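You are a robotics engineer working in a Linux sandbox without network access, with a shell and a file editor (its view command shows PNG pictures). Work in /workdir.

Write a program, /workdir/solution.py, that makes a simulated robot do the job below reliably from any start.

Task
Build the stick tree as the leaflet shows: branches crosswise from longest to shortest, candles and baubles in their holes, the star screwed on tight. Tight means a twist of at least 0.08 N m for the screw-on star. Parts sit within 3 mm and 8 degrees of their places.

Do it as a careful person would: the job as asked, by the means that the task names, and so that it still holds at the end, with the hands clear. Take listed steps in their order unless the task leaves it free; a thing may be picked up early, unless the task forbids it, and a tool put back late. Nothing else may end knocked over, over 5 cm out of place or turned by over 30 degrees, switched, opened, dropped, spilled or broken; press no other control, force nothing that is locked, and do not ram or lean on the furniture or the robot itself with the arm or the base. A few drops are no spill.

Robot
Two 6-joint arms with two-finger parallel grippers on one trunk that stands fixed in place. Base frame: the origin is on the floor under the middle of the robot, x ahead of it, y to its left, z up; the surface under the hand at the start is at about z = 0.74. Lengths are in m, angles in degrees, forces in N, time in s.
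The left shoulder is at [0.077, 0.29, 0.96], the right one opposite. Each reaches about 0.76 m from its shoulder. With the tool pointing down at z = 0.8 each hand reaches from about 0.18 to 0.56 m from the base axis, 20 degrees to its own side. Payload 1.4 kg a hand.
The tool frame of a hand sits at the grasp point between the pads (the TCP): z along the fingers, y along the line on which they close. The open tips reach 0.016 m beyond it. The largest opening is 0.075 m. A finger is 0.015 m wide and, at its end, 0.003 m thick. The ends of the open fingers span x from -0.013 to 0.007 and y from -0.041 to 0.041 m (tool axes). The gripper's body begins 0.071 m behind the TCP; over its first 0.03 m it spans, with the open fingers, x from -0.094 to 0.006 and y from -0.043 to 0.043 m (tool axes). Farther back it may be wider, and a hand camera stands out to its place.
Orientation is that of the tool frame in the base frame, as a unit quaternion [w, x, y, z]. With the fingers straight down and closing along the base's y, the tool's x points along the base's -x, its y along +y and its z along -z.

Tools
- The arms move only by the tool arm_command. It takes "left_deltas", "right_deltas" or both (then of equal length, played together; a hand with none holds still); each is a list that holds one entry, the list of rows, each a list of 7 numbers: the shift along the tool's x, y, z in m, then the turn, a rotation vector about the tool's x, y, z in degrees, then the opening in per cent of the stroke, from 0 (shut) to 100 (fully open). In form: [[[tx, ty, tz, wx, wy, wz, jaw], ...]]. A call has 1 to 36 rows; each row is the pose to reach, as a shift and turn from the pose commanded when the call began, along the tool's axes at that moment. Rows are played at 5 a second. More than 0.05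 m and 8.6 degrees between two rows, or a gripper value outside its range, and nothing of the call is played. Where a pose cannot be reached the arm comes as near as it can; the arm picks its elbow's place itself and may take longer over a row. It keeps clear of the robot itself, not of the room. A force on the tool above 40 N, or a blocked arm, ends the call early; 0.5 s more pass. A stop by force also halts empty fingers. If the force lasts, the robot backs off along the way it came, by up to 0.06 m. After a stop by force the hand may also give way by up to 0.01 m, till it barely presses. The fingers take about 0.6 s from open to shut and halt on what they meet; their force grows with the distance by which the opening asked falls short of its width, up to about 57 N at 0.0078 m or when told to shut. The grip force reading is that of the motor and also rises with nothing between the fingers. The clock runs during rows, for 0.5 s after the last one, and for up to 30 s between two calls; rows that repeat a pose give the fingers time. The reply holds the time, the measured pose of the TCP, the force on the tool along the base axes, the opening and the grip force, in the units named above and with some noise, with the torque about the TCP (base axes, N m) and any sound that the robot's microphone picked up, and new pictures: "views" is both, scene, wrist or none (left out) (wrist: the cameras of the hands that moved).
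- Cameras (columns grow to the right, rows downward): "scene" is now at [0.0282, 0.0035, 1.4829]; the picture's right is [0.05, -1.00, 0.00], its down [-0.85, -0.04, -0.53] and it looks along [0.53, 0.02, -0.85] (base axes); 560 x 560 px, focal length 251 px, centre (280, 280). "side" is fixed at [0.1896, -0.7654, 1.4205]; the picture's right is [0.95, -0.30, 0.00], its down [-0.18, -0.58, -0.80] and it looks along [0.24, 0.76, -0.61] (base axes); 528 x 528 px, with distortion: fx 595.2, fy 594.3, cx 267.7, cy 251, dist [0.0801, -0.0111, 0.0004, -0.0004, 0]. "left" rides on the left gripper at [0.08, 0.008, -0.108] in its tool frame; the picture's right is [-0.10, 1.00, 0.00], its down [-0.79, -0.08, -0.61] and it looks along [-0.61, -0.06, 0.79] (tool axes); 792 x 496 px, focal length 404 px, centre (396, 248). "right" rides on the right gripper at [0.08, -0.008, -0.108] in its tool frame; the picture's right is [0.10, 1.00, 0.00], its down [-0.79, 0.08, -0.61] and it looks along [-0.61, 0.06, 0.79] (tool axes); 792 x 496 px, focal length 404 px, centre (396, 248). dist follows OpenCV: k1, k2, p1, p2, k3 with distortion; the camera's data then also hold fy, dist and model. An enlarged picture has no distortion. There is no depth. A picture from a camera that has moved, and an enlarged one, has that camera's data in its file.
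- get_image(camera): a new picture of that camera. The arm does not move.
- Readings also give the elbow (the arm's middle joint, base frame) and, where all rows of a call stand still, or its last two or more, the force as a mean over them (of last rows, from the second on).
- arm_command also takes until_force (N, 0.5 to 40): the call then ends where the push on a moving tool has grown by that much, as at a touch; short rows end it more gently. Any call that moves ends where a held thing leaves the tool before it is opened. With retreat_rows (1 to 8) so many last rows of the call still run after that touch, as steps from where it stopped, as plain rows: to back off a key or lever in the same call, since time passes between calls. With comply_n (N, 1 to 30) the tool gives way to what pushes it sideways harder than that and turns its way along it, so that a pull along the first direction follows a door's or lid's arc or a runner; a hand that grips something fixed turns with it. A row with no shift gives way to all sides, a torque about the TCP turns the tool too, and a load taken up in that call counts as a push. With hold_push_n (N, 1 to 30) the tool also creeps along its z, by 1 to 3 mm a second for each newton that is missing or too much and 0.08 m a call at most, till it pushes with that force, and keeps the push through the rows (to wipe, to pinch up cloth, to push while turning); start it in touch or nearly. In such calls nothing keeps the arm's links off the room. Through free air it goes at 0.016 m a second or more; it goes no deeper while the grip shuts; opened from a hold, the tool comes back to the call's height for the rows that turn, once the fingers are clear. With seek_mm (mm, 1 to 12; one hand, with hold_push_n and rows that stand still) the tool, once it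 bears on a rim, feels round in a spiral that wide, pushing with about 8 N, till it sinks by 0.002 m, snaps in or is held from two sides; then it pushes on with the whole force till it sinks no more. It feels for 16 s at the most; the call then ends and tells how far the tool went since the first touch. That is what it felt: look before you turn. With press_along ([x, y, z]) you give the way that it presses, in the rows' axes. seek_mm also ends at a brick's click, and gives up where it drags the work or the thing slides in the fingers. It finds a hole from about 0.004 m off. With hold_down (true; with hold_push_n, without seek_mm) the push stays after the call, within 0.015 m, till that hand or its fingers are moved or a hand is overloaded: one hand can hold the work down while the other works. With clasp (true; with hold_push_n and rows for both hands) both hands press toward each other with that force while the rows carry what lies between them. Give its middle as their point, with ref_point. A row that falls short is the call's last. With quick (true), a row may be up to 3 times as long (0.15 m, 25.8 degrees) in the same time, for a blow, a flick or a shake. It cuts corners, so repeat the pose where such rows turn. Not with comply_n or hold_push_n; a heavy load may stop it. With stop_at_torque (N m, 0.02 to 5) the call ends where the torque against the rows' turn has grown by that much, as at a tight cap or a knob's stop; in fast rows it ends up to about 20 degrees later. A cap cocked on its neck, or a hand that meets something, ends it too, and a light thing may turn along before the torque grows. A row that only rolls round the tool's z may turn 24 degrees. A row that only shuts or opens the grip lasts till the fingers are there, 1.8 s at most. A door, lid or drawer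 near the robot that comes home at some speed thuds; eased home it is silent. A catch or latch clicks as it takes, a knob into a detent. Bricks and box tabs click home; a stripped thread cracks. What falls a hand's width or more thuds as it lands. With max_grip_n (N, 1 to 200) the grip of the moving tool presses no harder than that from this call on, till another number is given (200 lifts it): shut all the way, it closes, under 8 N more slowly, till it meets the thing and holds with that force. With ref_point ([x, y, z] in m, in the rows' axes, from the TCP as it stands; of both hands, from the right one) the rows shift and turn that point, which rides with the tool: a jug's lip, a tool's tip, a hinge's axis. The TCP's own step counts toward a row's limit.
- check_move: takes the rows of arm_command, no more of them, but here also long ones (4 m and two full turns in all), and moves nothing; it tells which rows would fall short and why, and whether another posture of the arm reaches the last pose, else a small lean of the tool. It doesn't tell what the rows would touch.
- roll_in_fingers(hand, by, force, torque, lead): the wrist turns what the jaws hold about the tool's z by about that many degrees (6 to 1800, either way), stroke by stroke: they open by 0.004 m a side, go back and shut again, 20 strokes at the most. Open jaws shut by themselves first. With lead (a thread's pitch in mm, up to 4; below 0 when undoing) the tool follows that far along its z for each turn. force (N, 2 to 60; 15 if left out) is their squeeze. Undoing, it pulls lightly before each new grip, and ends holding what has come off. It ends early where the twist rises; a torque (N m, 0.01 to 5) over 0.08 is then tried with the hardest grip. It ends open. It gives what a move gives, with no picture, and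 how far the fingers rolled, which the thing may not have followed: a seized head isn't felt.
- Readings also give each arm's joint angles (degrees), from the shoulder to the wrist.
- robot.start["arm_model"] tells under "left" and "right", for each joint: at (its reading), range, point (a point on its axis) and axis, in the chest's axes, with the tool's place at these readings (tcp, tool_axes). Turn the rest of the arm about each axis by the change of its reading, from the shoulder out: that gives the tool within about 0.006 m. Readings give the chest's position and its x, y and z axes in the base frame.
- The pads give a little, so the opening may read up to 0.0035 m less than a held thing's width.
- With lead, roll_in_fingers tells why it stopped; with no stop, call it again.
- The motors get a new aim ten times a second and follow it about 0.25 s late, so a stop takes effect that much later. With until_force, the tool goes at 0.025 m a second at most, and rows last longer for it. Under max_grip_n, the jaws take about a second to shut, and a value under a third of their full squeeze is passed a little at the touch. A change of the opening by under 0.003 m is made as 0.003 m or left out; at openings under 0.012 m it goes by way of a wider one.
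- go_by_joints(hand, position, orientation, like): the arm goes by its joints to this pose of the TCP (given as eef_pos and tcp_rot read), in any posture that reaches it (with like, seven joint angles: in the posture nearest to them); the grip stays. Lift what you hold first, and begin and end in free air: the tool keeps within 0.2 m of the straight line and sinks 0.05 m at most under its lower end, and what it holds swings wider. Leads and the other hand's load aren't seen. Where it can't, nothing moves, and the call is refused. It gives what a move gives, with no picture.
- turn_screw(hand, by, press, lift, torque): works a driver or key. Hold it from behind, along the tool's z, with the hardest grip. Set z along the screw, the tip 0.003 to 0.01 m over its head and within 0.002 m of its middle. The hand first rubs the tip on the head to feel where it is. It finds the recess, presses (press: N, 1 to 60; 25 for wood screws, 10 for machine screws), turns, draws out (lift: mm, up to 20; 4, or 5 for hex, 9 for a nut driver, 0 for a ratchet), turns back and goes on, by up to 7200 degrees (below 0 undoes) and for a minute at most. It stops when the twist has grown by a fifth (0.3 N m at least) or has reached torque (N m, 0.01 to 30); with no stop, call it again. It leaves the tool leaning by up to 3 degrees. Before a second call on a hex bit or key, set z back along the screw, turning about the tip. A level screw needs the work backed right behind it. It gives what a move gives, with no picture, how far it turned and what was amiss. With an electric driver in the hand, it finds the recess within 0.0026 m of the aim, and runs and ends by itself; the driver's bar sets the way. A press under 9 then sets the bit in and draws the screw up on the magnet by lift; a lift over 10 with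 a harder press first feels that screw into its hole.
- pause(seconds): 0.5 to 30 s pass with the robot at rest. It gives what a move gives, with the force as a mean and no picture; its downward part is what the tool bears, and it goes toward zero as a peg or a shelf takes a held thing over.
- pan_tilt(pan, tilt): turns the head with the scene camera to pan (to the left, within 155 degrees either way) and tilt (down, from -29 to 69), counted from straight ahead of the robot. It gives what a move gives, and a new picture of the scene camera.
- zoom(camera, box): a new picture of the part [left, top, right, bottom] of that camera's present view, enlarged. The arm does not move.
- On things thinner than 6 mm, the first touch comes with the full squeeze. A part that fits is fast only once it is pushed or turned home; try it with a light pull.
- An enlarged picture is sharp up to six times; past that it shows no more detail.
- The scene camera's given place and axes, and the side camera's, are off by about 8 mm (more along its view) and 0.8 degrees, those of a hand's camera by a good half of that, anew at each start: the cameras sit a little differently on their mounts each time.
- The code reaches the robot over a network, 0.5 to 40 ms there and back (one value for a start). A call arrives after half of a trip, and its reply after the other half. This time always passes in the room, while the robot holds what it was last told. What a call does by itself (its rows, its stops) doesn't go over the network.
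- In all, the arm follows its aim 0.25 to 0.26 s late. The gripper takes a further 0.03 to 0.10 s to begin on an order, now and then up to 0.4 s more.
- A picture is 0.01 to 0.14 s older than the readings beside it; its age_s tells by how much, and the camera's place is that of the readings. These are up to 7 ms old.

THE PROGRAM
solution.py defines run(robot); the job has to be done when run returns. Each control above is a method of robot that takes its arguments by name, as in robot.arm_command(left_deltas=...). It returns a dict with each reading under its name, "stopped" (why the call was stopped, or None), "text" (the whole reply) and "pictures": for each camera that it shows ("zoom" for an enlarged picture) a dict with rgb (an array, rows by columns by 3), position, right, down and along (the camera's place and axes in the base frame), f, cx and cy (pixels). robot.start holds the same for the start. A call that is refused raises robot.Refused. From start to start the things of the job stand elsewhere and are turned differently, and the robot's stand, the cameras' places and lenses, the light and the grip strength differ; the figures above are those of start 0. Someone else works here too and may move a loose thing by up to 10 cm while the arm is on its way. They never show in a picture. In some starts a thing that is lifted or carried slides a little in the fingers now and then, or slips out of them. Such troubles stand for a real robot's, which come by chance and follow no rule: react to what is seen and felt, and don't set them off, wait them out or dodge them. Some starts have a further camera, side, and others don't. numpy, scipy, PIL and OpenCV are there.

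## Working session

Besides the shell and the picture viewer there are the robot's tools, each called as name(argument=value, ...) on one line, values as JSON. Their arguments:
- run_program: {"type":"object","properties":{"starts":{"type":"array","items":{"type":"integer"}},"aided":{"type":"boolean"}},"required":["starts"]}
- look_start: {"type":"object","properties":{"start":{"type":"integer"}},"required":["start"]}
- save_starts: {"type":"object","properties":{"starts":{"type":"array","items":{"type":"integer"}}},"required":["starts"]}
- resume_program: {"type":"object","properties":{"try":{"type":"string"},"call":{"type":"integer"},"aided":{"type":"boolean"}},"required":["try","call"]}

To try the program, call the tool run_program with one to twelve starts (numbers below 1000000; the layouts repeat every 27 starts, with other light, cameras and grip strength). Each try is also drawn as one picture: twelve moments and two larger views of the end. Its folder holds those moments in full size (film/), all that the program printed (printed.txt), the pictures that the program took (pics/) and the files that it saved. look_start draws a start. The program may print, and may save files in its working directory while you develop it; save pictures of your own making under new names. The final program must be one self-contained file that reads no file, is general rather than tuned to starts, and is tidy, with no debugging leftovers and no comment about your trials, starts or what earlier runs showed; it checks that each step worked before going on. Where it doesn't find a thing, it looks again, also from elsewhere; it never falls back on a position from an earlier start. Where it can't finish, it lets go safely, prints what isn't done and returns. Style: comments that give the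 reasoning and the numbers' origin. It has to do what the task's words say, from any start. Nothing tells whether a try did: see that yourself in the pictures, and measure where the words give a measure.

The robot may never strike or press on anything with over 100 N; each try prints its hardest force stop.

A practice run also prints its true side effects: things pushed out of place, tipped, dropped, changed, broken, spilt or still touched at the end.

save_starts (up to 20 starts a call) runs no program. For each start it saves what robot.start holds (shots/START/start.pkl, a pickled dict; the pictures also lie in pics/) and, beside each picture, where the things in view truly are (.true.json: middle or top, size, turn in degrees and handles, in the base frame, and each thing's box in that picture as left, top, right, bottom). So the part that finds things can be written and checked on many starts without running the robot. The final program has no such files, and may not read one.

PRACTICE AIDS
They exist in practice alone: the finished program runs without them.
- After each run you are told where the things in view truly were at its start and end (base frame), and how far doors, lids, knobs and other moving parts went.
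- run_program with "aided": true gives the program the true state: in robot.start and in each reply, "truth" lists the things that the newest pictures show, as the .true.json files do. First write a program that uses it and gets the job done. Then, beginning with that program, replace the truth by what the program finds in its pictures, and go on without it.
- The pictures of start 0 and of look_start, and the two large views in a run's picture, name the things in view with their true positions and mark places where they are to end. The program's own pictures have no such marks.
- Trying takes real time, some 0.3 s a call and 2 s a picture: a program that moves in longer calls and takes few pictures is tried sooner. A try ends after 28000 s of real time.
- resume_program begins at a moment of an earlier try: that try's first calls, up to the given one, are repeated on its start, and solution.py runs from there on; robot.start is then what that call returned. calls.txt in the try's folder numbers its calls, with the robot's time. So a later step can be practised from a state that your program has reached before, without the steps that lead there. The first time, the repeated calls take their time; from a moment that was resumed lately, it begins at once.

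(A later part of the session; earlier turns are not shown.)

View /workdir/tmp/a.png

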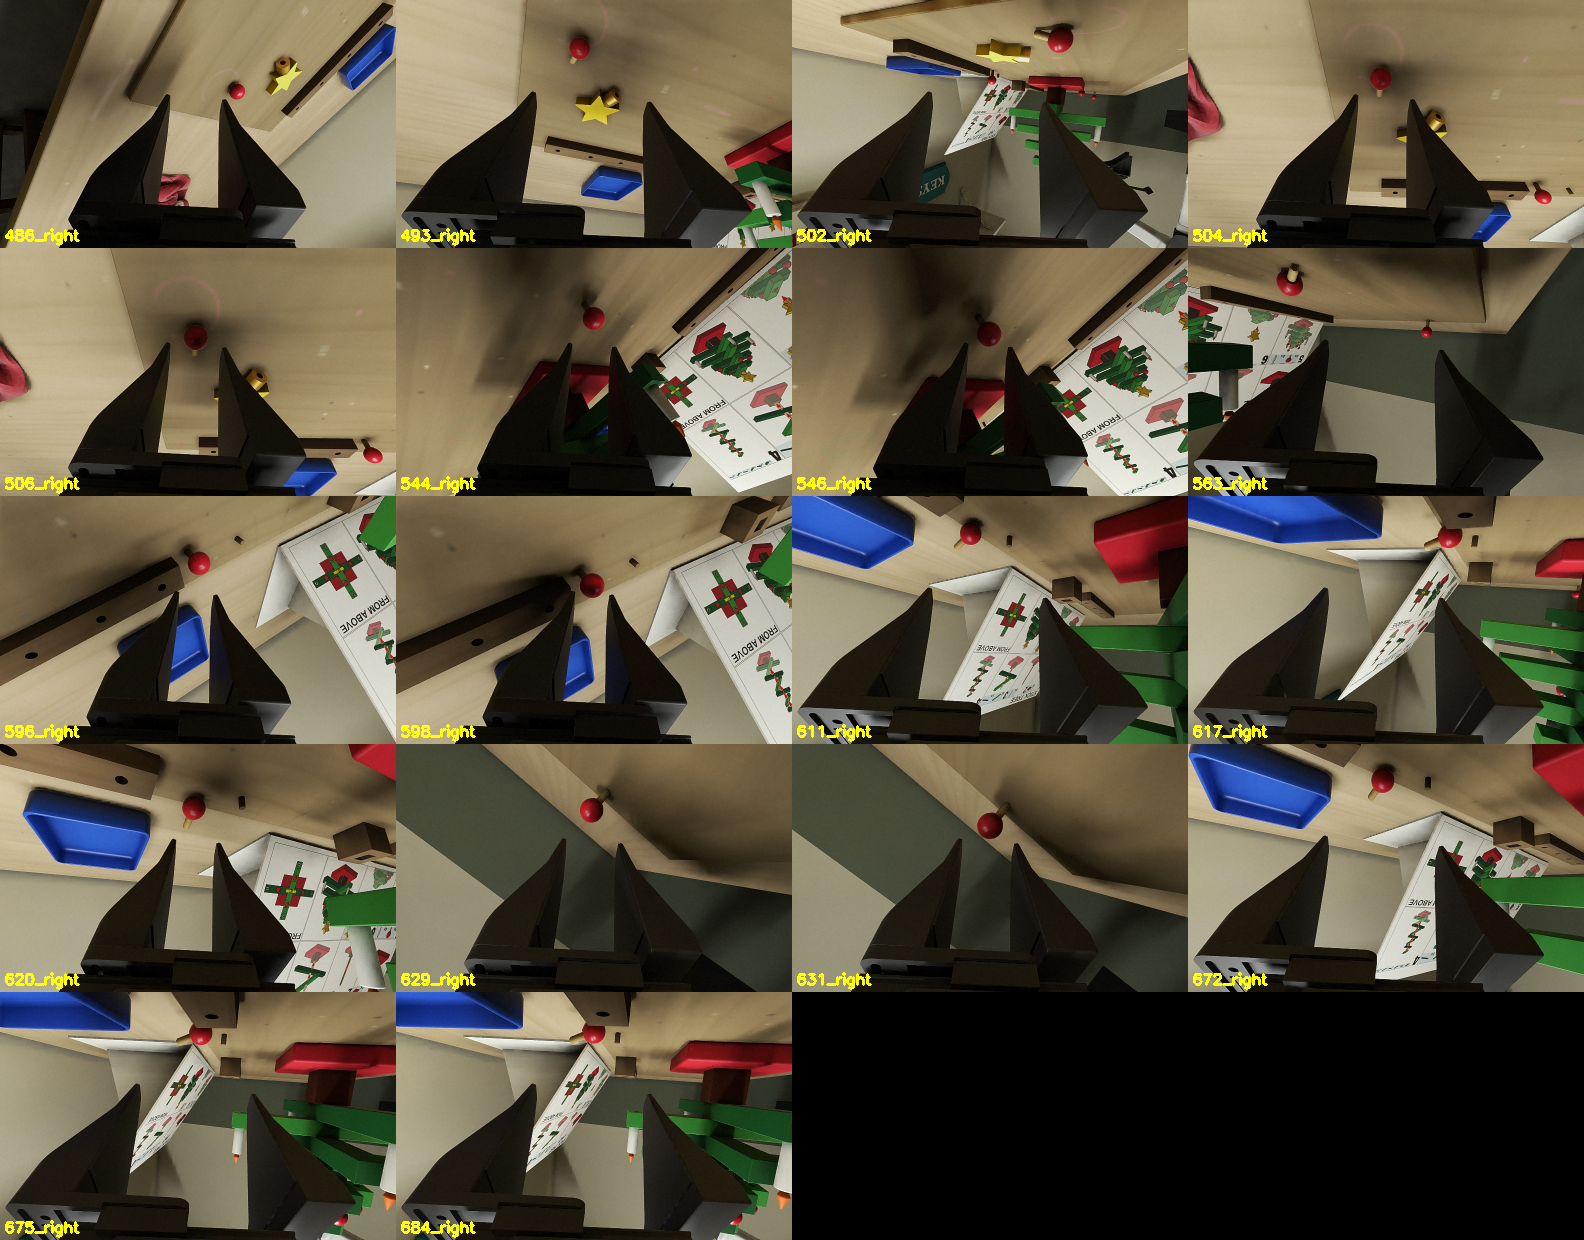

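```bash
cd /workdir && cmp solution.py v_041.py && echo same && wc -l solution.py && ls && ls src
```

```text
same
2997 solution.py
__pycache__
b.sh
build.py
dims.py
dl.sh
dv.py
e1.py
e2.py
e3.py
e4.py
e5.py
e6.py
e7.py
ed.py
endf.py
endm.py
final.py
good_033.py
kin0.py
lay.py
lc.py
lh.py
lk.py
mont.py
mv.py
pics
rp.py
runs
shots
sim.py
sim2.py
sim3.py
solution.py
src
src_bak10
src_bak11
src_bak12
src_bak13
src_bak14
src_bak15
src_bak16
src_bak17
src_bak7
src_bak8
src_bak9
start0
t1.py
t10.py
t100.py
t101.py
t102.py
t103.py
t104.py
t105.py
t106.py
t107.py
t11.py
t110.py
t111.py
t112.py
t113.py
t114.py
t115.py
t116.py
t117.py
t118.py
t12.py
t120.py
t121.py
t122.py
t123.py
t124.py
t125.py
t126.py
t127.py
t128.py
t13.py
t130.py
t131.py
t132.py
t133.py
t134.py
t135.py
t136.py
t137.py
t138.py
t139.py
t14.py
t140.py
t141.py
t142.py
t15.py
t150.py
t151.py
t152.py
t153.py
t154.py
t155.py
t156.py
t157.py
t16.py
t17.py
t18.py
t19.py
t2.py
t20.py
t21.py
t22.py
t23.py
t24.py
t25.py
t26.py
t27.py
t28.py
t3.py
t30.py
t31.py
t32.py
t33.py
t34.py
t4.py
t40.py
t41.py
t42.py
t43.py
t5.py
t50.py
t51.py
t52.py
t6.py
t60.py
t61.py
t62.py
t63.py
t64.py
t65.py
t66.py
t67.py
t68.py
t7.py
t70.py
t71.py
t72.py
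t73.py
t74.py
t75.py
t76.py
t77.py
t8.py
t80.py
t81.py
t82.py
t83.py
t84.py
t85.py
t86.py
t87.py
t9.py
t90.py
t91.py
t92.py
t93.py
t94.py
t95.py
t96.py
t_kin.py
tm.py
tmp
tr.py
tw.py
undef.py
undef2.py
v_038.py
v_041.py
arm.py
body.py
devlog.py
doc.py
eye.py
fit.py
handle.py
head.py
job.py
kin.py
main.py
parts.py
plan.py
rig.py
scout.py
shapes.py
survey.py
x1.py
x2.py
x3.py
x4.py
x5.py
x6.py
x7.py
x8.py
x9.py
x_base.py
xa.py
xb.py
xc.py
xd.py
xe.py
xf.py
```

View /workdir/tmp/e041b.png

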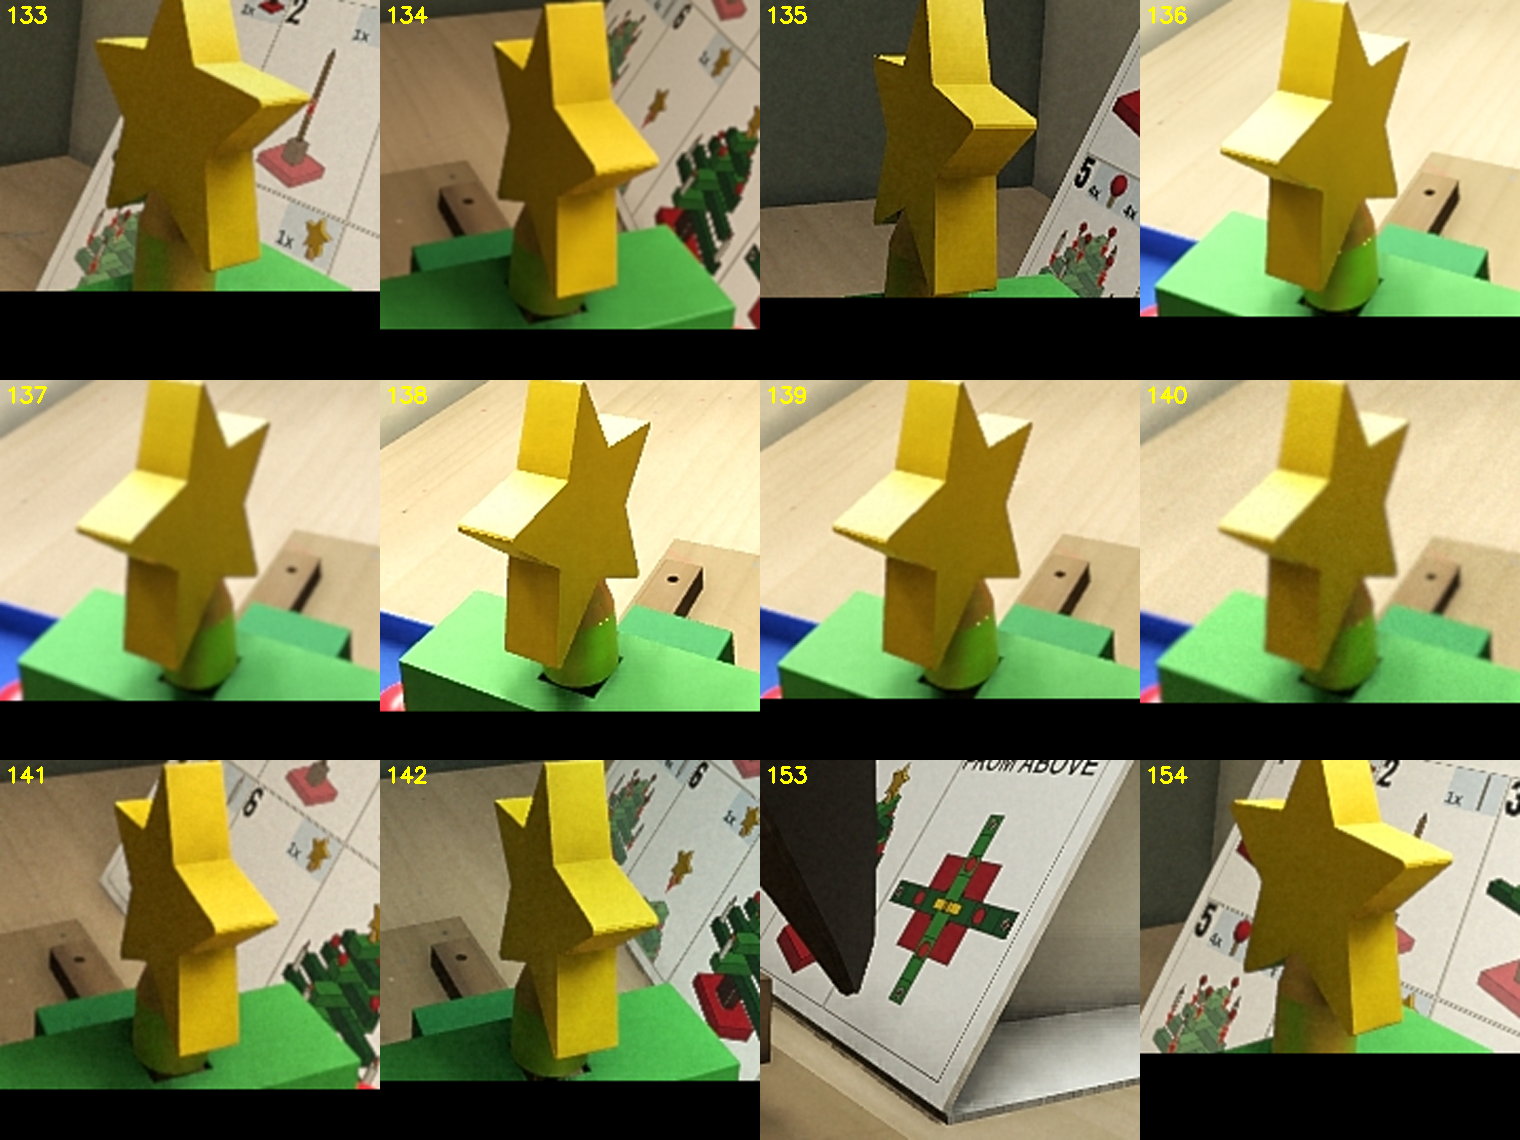

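```bash
cd /workdir && cat endf.py && export OMP_NUM_THREADS=1 && python endf.py 041_start133 041_start134 041_start135 041_start136 041_start137 041_start138 041_start139 041_start140 041_start141 041_start142 041_start154 && ls -t tmp | head -3
```

```text
"""endf.py RUN... : the hand pictures after the last zoom -> tmp/a.png"""
import sys,glob,os,cv2,numpy as np
def num(f): return int(os.path.basename(f).split('_')[0])
rows=[]
for d in sys.argv[1:]:
    P=sorted(glob.glob('runs/'+d+'/pics/*.png'),key=num); z=[f for f in P if 'zoom' in f][-1]
    ims=[cv2.resize(cv2.imread(f)[::-1,::-1],(396,248),interpolation=cv2.INTER_AREA) for f in P if num(f)>num(z)][1:5]
    while len(ims)<4: ims.append(np.zeros((248,396,3),np.uint8))
    cv2.putText(ims[0],d[-3:],(5,22),0,0.7,(0,255,255),2); rows.append(np.hstack(ims))
cv2.imwrite('tmp/a.png',np.vstack(rows))
a.png
e041b.png
e041a.png
```

View /workdir/tmp/a.png

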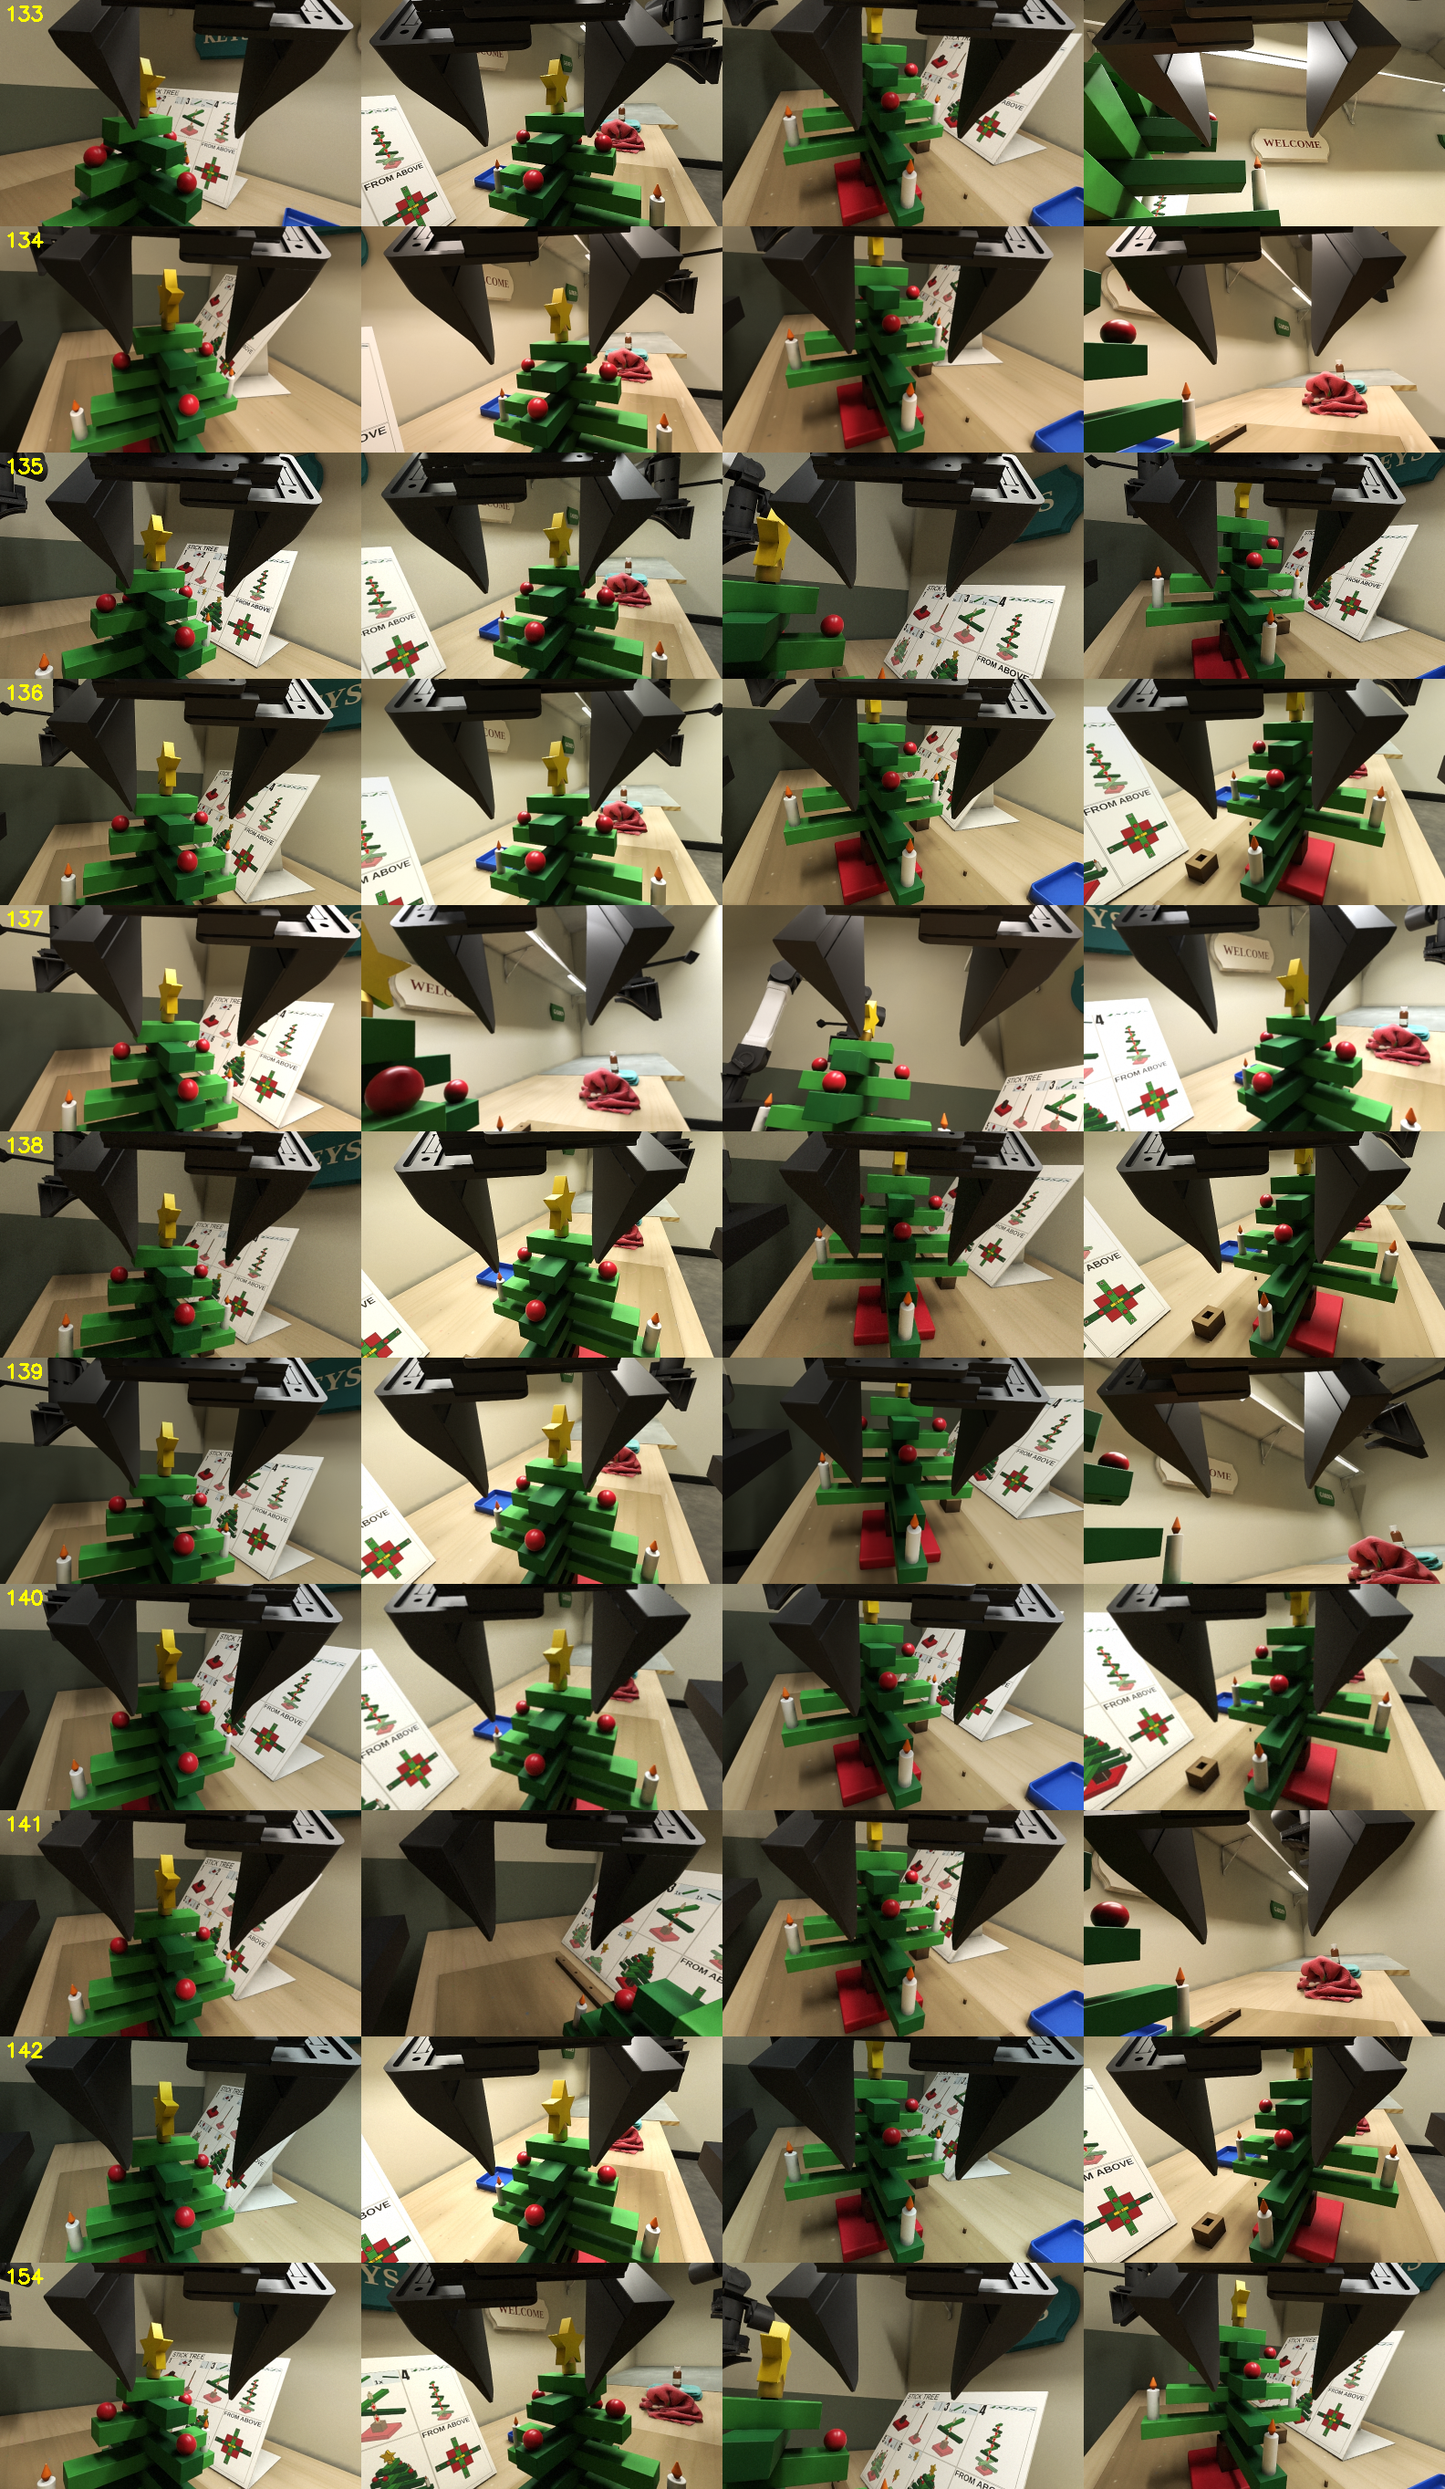

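```bash
cd /workdir && cat src/plan.py
```

```text
# ---------------------------------------------------------------- choosing how to hold a part

STAND_OFF = 0.045  # a hand comes in and leaves over this length
PADS = np.array([0, 0, 0.008])  # the middle of the pads, in the tool's frame
MEASURED = 2.0  # a hold that has been measured may be this much tighter than one that is only planned


class Hold:
    """The tool's pose T in a part's frame: turned by R, with the part's point `at` at `contact` between the pads.
    Only a `steady` hold serves at a seat. Under the robot's stand the hand needs the share `leeway` of its usual room."""

    def __init__(self, R, at, contact, width, cost, steady=True, leeway=1.0):
        self.T, self.width, self.cost = pose(R, np.subtract(at, R @ contact)), width, cost
        self.steady, self.leeway = steady, leeway


def down_to(R, at, floor, up):
    """Where `at` lies between the pads when the fingertips are 3 mm above `floor`, measured along `up`."""
    lowest = (FINGER[:, :3] * (1, 0, 1) @ (R.T @ up) - FINGER[:, 3]).min()
    return R.T @ up * (np.dot(at, up) - floor - 0.003 + lowest)


def all_holds(name):
    """The holds for a part. Fingers that lean by some 40 degrees reach both the table and the tree, and their
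    camera sees the hole, so other leans cost more; those near 90 are for setting up a part that lies."""
    if name == "rod":
        for pitch, height in itertools.product((55, 65, 75, 85, 95, 110), (0.075, 0.1, 0.125)):
            for flip in (0, 180) if pitch > 80 else (0,):
                yield Hold(tool_axes(0, pitch) @ rot_z(flip), height * UP, (-0.002, 0, 0.004 if pitch < 70 else 0.011),
                           ROD_WIDTH, abs(pitch - 55) / 30 + 10 * height)
    elif name == "candle":
        for pitch, height in itertools.product((0, 15, 30, 40, 50, 56, 62, 70, 80, 90, 110), (0.036, 0.045)):
            for flip in (0, 180) if pitch > 80 else (0,):
                deep = 0.007 if pitch < 60 and height < 0.04 else 0.012
                yield Hold(tool_axes(0, pitch) @ rot_z(flip), height * UP, (-0.002, 0, deep),
                           CANDLE_WIDTH, (abs(pitch - 40) / 25) ** 1.5 + 100 * (height - 0.036))
        # One that lies awkwardly is taken with the fingertips' corners, or end to end, and laid down afresh.
        for lean, end in itertools.product((0, 20, 35, 50), (1, -1)):
            yield Hold(tool_axes(0, 90 + end * lean) @ rot_z(90 - 90 * end), FLAME_TOP / 2 * UP, (0.0015, 0, 0.0137), CANDLE_WIDTH, 6)
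        yield Hold(rot([np.pi / 2, 0, 0]), FLAME_TOP / 2 * UP, (0.0015, 0, 0.0127), FLAME_TOP, 9, False)
    elif name == "bauble":
        middle, width, corner = BALL_CENTRE * UP, 2 * BALL_RADIUS, (0.0005, 0, 0.012)
        for pitch, roll in itertools.product((-48, -30, -15, 0, 15, 30, 40, 50, 60, 70, 85, 100, 115, 128, 142, 155), (0, 20, -20, 40, -40)):
            cost = (abs(pitch - 40) / 35) ** 1.5 + abs(roll) / 15
            for flip in (0, 180) if pitch > 65 and abs(roll) < (30 if pitch > 110 else 10) else (0,):
                yield Hold(tool_axes(0, pitch) @ rot_z(roll + flip), middle, (-0.0015, 0, 0.0105 if pitch < 55 else 0.0115), width, cost)
            if 15 < pitch < 70 and not roll:  # a ball that sits on a rack leaves room only for the fingertips' corners
                yield Hold(tool_axes(0, pitch), middle, corner, width, cost + 1)
            if pitch < 0 and abs(roll) < 30:  # under the robot's stand the pads reach just past its middle
                yield Hold(tool_axes(0, pitch) @ rot_z(roll), middle, (0.0045, 0, 0.0125), width, cost + 2)
        # Farther under it only one lean is left, with the gripper's body just over the board and its camera just off
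        # the stand. Both are some 4 mm slimmer there than their beads. That will do for moving the bauble away.
        for azimuth, x in itertools.product((0, 5, 10), (-0.001, 0, 0.001)):
            yield Hold(tool_axes(azimuth, -35), middle, (x, 0, 0.0135), width, 6, False, 0.3)
        # Behind the tree the hand has to lean out sideways. Up to 42 degrees the stem passes the lower fingertip.
        for pitch, roll in itertools.product((25, 33, 37, 40), (60, -60, 75, -75, 90, -90)):
            yield Hold(tool_axes(0, pitch) @ rot_z(roll), middle, corner, width, 2.5)
    elif name == "star":
        # It is taken across two tips. Only the level pair serves on the tree; the others are for moving it.
        pitches = 30, 40, 50, 60, 70, 80, 90, 105, 120, 135, 143, 150
        for pitch, turn, flip in itertools.product(pitches, (0, 72, -72, 144, -144), (0, 180)):
            about = rot([0, np.radians(turn), 0])
            R = about @ tool_axes(90, pitch) @ rot_z(flip)
            at = STAR_CENTRE * UP + about[:, 2] * STAR_OUTER * math.sin(math.pi / 10)
            up = R.T @ (0, -1, 0)
            x = -0.002 - 0.005 * up[0]  # toward the fingertip's lower corner
            z = (down_to(R, at, -STAR_THICKNESS / 2, R @ up) @ up - x * up[0]) / up[2]
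            if z < 0.016:
                yield Hold(R, at, (x, 0, z), STAR_SPAN, abs(pitch - 70) / 30 + 2 * (turn != 0))
    else:
        # It is held off its middle, as the gripper's body has to pass the rod. It may lie on its side, or so
        # close to the board's edge that only its upper half can be taken.
        ways = ((0, BRANCH_WIDTH, BRANCH_HEIGHT / 2, 0), (0, BRANCH_WIDTH, BRANCH_HEIGHT / 2 - BOARD_HEIGHT + 0.001, 1.5),
                (90, BRANCH_HEIGHT, BRANCH_WIDTH / 2, 3), (-90, BRANCH_HEIGHT, BRANCH_WIDTH / 2, 3))
        offs = [off for off in (-0.06, -0.025, 0, 0.012, 0.022, 0.035, 0.05, 0.062, 0.075, 0.088) if abs(off) < SHAPES[name].length / 2 - 0.012]
        for pitch, off, (roll, width, down, cost) in itertools.product((-30, -15, 0, 15, 22, 28, 35, 42, 50), offs, ways):
            turn = rot([np.radians(roll), 0, 0])
            R, at = turn @ tool_axes(0, pitch), np.array([-off, 0, 0])
            contact = down_to(R, at, -down, turn[:, 2]) + R.T @ (0.006 * math.sin(np.radians(pitch)), 0, 0)
            yield Hold(R, at, contact, width, cost + abs(pitch - 38) / 30 + 15 * abs(off - 0.03))
        # Beside the robot's body the hand has to lean sideways. It then holds by the edges, which will do for
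        # moving the branch away. The fingertips reach `deep` beyond its top edge.
        leans = np.radians((8, -8, 15, -15, 22, -22, 28, -28))
        for pitch, off, lean, deep in itertools.product((0, 15, 30), offs[1:7], leans, (0.0055, 0.0085)):
            turn, s, c = rot([lean, 0, 0]), abs(math.sin(lean)), math.cos(lean)
            R, at, edge = turn @ tool_axes(0, pitch), np.array([-off, 0, 0]), (BRANCH_HEIGHT * c - BRANCH_WIDTH * s) / 2
            yield Hold(R, at, down_to(R, at, edge - deep - 0.003, turn[:, 2]), BRANCH_WIDTH * c + BRANCH_HEIGHT * s,
                       2 + 6 * s + 0.01 / deep + 30 * abs(off), False)


@lru_cache(maxsize=None)
def holds(name):
    """The holds in which the part stays clear of the gripper's body, cheapest first."""
    body = PALM["left"], FINGER[FINGER[:, 2] < -0.04] * (1, 0, 1, 1)
    solids = Solids([part(name, np.eye(4))])
    return sorted((h for h in all_holds(name) if solids.gap(moved_beads(h.T, np.vstack(body))) > 0.008),
                  key=lambda h: h.cost)


@lru_cache(maxsize=None)
def twins(name, seated=False):
    """The turns that leave a part as it is. A candle has so little room at its seat that it needs finer steps."""
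    step = {"rod": 90, "candle": 5 if seated else 15, "bauble": 15}.get(name, 180)
    return [pose(rot_z(a)) for a in range(0, 360, step)]


def way_out(tool):
    """Halfway between up and back along the fingers, and parallel to the pads."""
    way = UP - tool[:3, 2]
    return unit(way - tool[:3, 1] * (way @ tool[:3, 1]))


def stand_off(tool, length=STAND_OFF):
    return shifted(tool, length * way_out(tool))


class Reach:
    """An arm at a spot: the part's pose T, how far each finger stands off it when open, and what that costs."""

    def __init__(self, arm, hold, spot, T, play, cost):
        self.arm, self.hold, self.T, self.play, self.cost = arm, hold, T, play, cost
        self.lift, self.swing = spot.lift, spot.swing
        self.opening = min(FULL_OPENING, hold.width + 2 * max(play, 0.0018))  # the least step of the jaws is 3 mm

    def tools(self):
        """Poses that the tool passes through there."""
        tool = self.T @ self.hold.T
        return ([stand_off(tool)] + [shifted(tool, h * UP) for h in np.arange(0, self.lift + 0.03, 0.02)] +
                [self.T @ pose(rot_z(-a)) @ self.hold.T for a in range(15, self.swing + 1, 15)])


def tightness(solids, beads, tool):
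    """Below 1 where there is room: the fingertips need 1.3 mm, and what is farther from them more, up to 10 mm."""
    need = np.minimum(0.0008 + 0.035 * np.linalg.norm(beads[:, :3] - tool[:3, 3], axis=1), 0.01)
    return float((need / np.maximum(solids.gaps(beads), 1e-6)).max())


class Spot:
    """Where a hand is to take or leave a part: at one of `poses`, held `lift` higher on the way, and turned
    there clockwise by `swing` degrees. The tool shuns the poses at which it has had `mishaps`."""

    def __init__(self, name, poses, lift, solids, seated=False, swing=0, mishaps=()):
        self.name, self.lift, self.solids, self.seated, self.swing = name, lift, solids, seated, swing
        self.mishaps, self.known = mishaps, {}
        self.poses = [(T @ turn, i) for i, T in enumerate(poses) for turn in twins(name, seated)
                      if not lift or solids["left"].gap(moved_beads(shifted(T @ turn, lift * UP), SHAPES[name].beads)) > 0.001]

    def reach(self, arm, hold):
        if (arm, hold) not in self.known:
            self.known[arm, hold] = self.cheapest(arm, hold)
        return self.known[arm, hold]

    def cheapest(self, arm, hold, tightest=1.0):
        """The best way for an arm to come here with a hold and to leave again, or None. Later poses cost more."""
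        options, solids, best = [], self.solids[arm.hand], None
        eye = arm.mount[:3, 3]
        # A stem within 30 degrees of the hand's line of sight is hidden by its ball, and can't be aimed.
        if self.seated and (not hold.steady or self.name == "bauble" and hold.T[2, :3] @ unit(eye - PADS) > 0.866):
            return None
        for T, rank in self.poses:
            tool = T @ hold.T
            qs = [arm.solve(tool) if tool[2, 2] < 0.2 else None]
            if arm.room(qs[0]) > 3:
                qs += [arm.solve(stand_off(tool)), arm.solve(shifted(tool, self.lift * UP))]
                qs += [arm.solve(T @ pose(rot_z(-a)) @ hold.T) for a in range(30, self.swing + 1, 30)]
                room = min(map(arm.room, qs))
                # With the elbow nearly straight or the wrist bent far to a side, small moves need large turns.
                if room > 3:
                    clumsy = (28 / elbow_bend(qs[0])) ** 2 + 0.3 / math.cos(max(abs(qs[0][4]), abs(qs[-1][4]))) ** 2
                    failed = sum(far < 0.012 and turn < 25 for far, turn in (gap(tool, mishap) for mishap in self.mishaps))
                    options.append((6 / room + 2 * max(0, 4 - room) + clumsy + 0.5 * rank + min(5, failed ** 2), T, tool, qs))
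        for cost, T, tool, qs in sorted(options, key=lambda o: o[0]):
            blind = solids.gap(specks(np.linspace(apply(tool, PADS), apply(stand_off(tool), eye), 16)[2:])) < 0.004
            cost, whole = cost + 4 * blind, None
            leeway = hold.leeway if T[0, 3] < BODY_CORNER[0] + 0.045 else 1
            for play in (0.0006, 0.002, 0.004, 0.008):
                carried = hand_beads(arm.hand, min(FULL_OPENING, hold.width + 2 * play))
                tight = leeway * tightness(solids, moved_beads(tool, carried), tool)
                if tight > tightest or best and cost + 0.25 + 3 * max(tight, whole or 0) ** 2 > best.cost - 0.1:
                    break
                whole = whole or max(leeway * tightness(solids, arm.beads(q, carried), arm.tool(q))
                                     for q in qs + [(qs[0] + qs[1]) / 2, (qs[0] + qs[2]) / 2])
                total = cost + 0.002 / max(play, 0.001) + 3 * max(tight, whole) ** 2
                if whole < tightest and (best is None or total < best.cost):
                    best = Reach(arm, hold, self, T, play, total)
        return best


def best_move(arms, *spots, limit=20.0):
    """The cheapest arm and hold that serve at all the spots: its cost and a Reach for each spot, or None."""
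    best = None
    for hold, arm in itertools.product(holds(spots[0].name), arms):
        cost, found = hold.cost, []
        for spot in spots:
            # No spot costs less than 0.7, which saves trying most holds.
            reach = spot.reach(arm, hold) if cost + 0.7 * (len(spots) - len(found)) < limit else None
            if reach is None:
                break
            found.append(reach)
            cost += reach.cost
        if len(found) == len(spots) and cost < limit:
            best, limit = (cost, *found), cost
    return best
```

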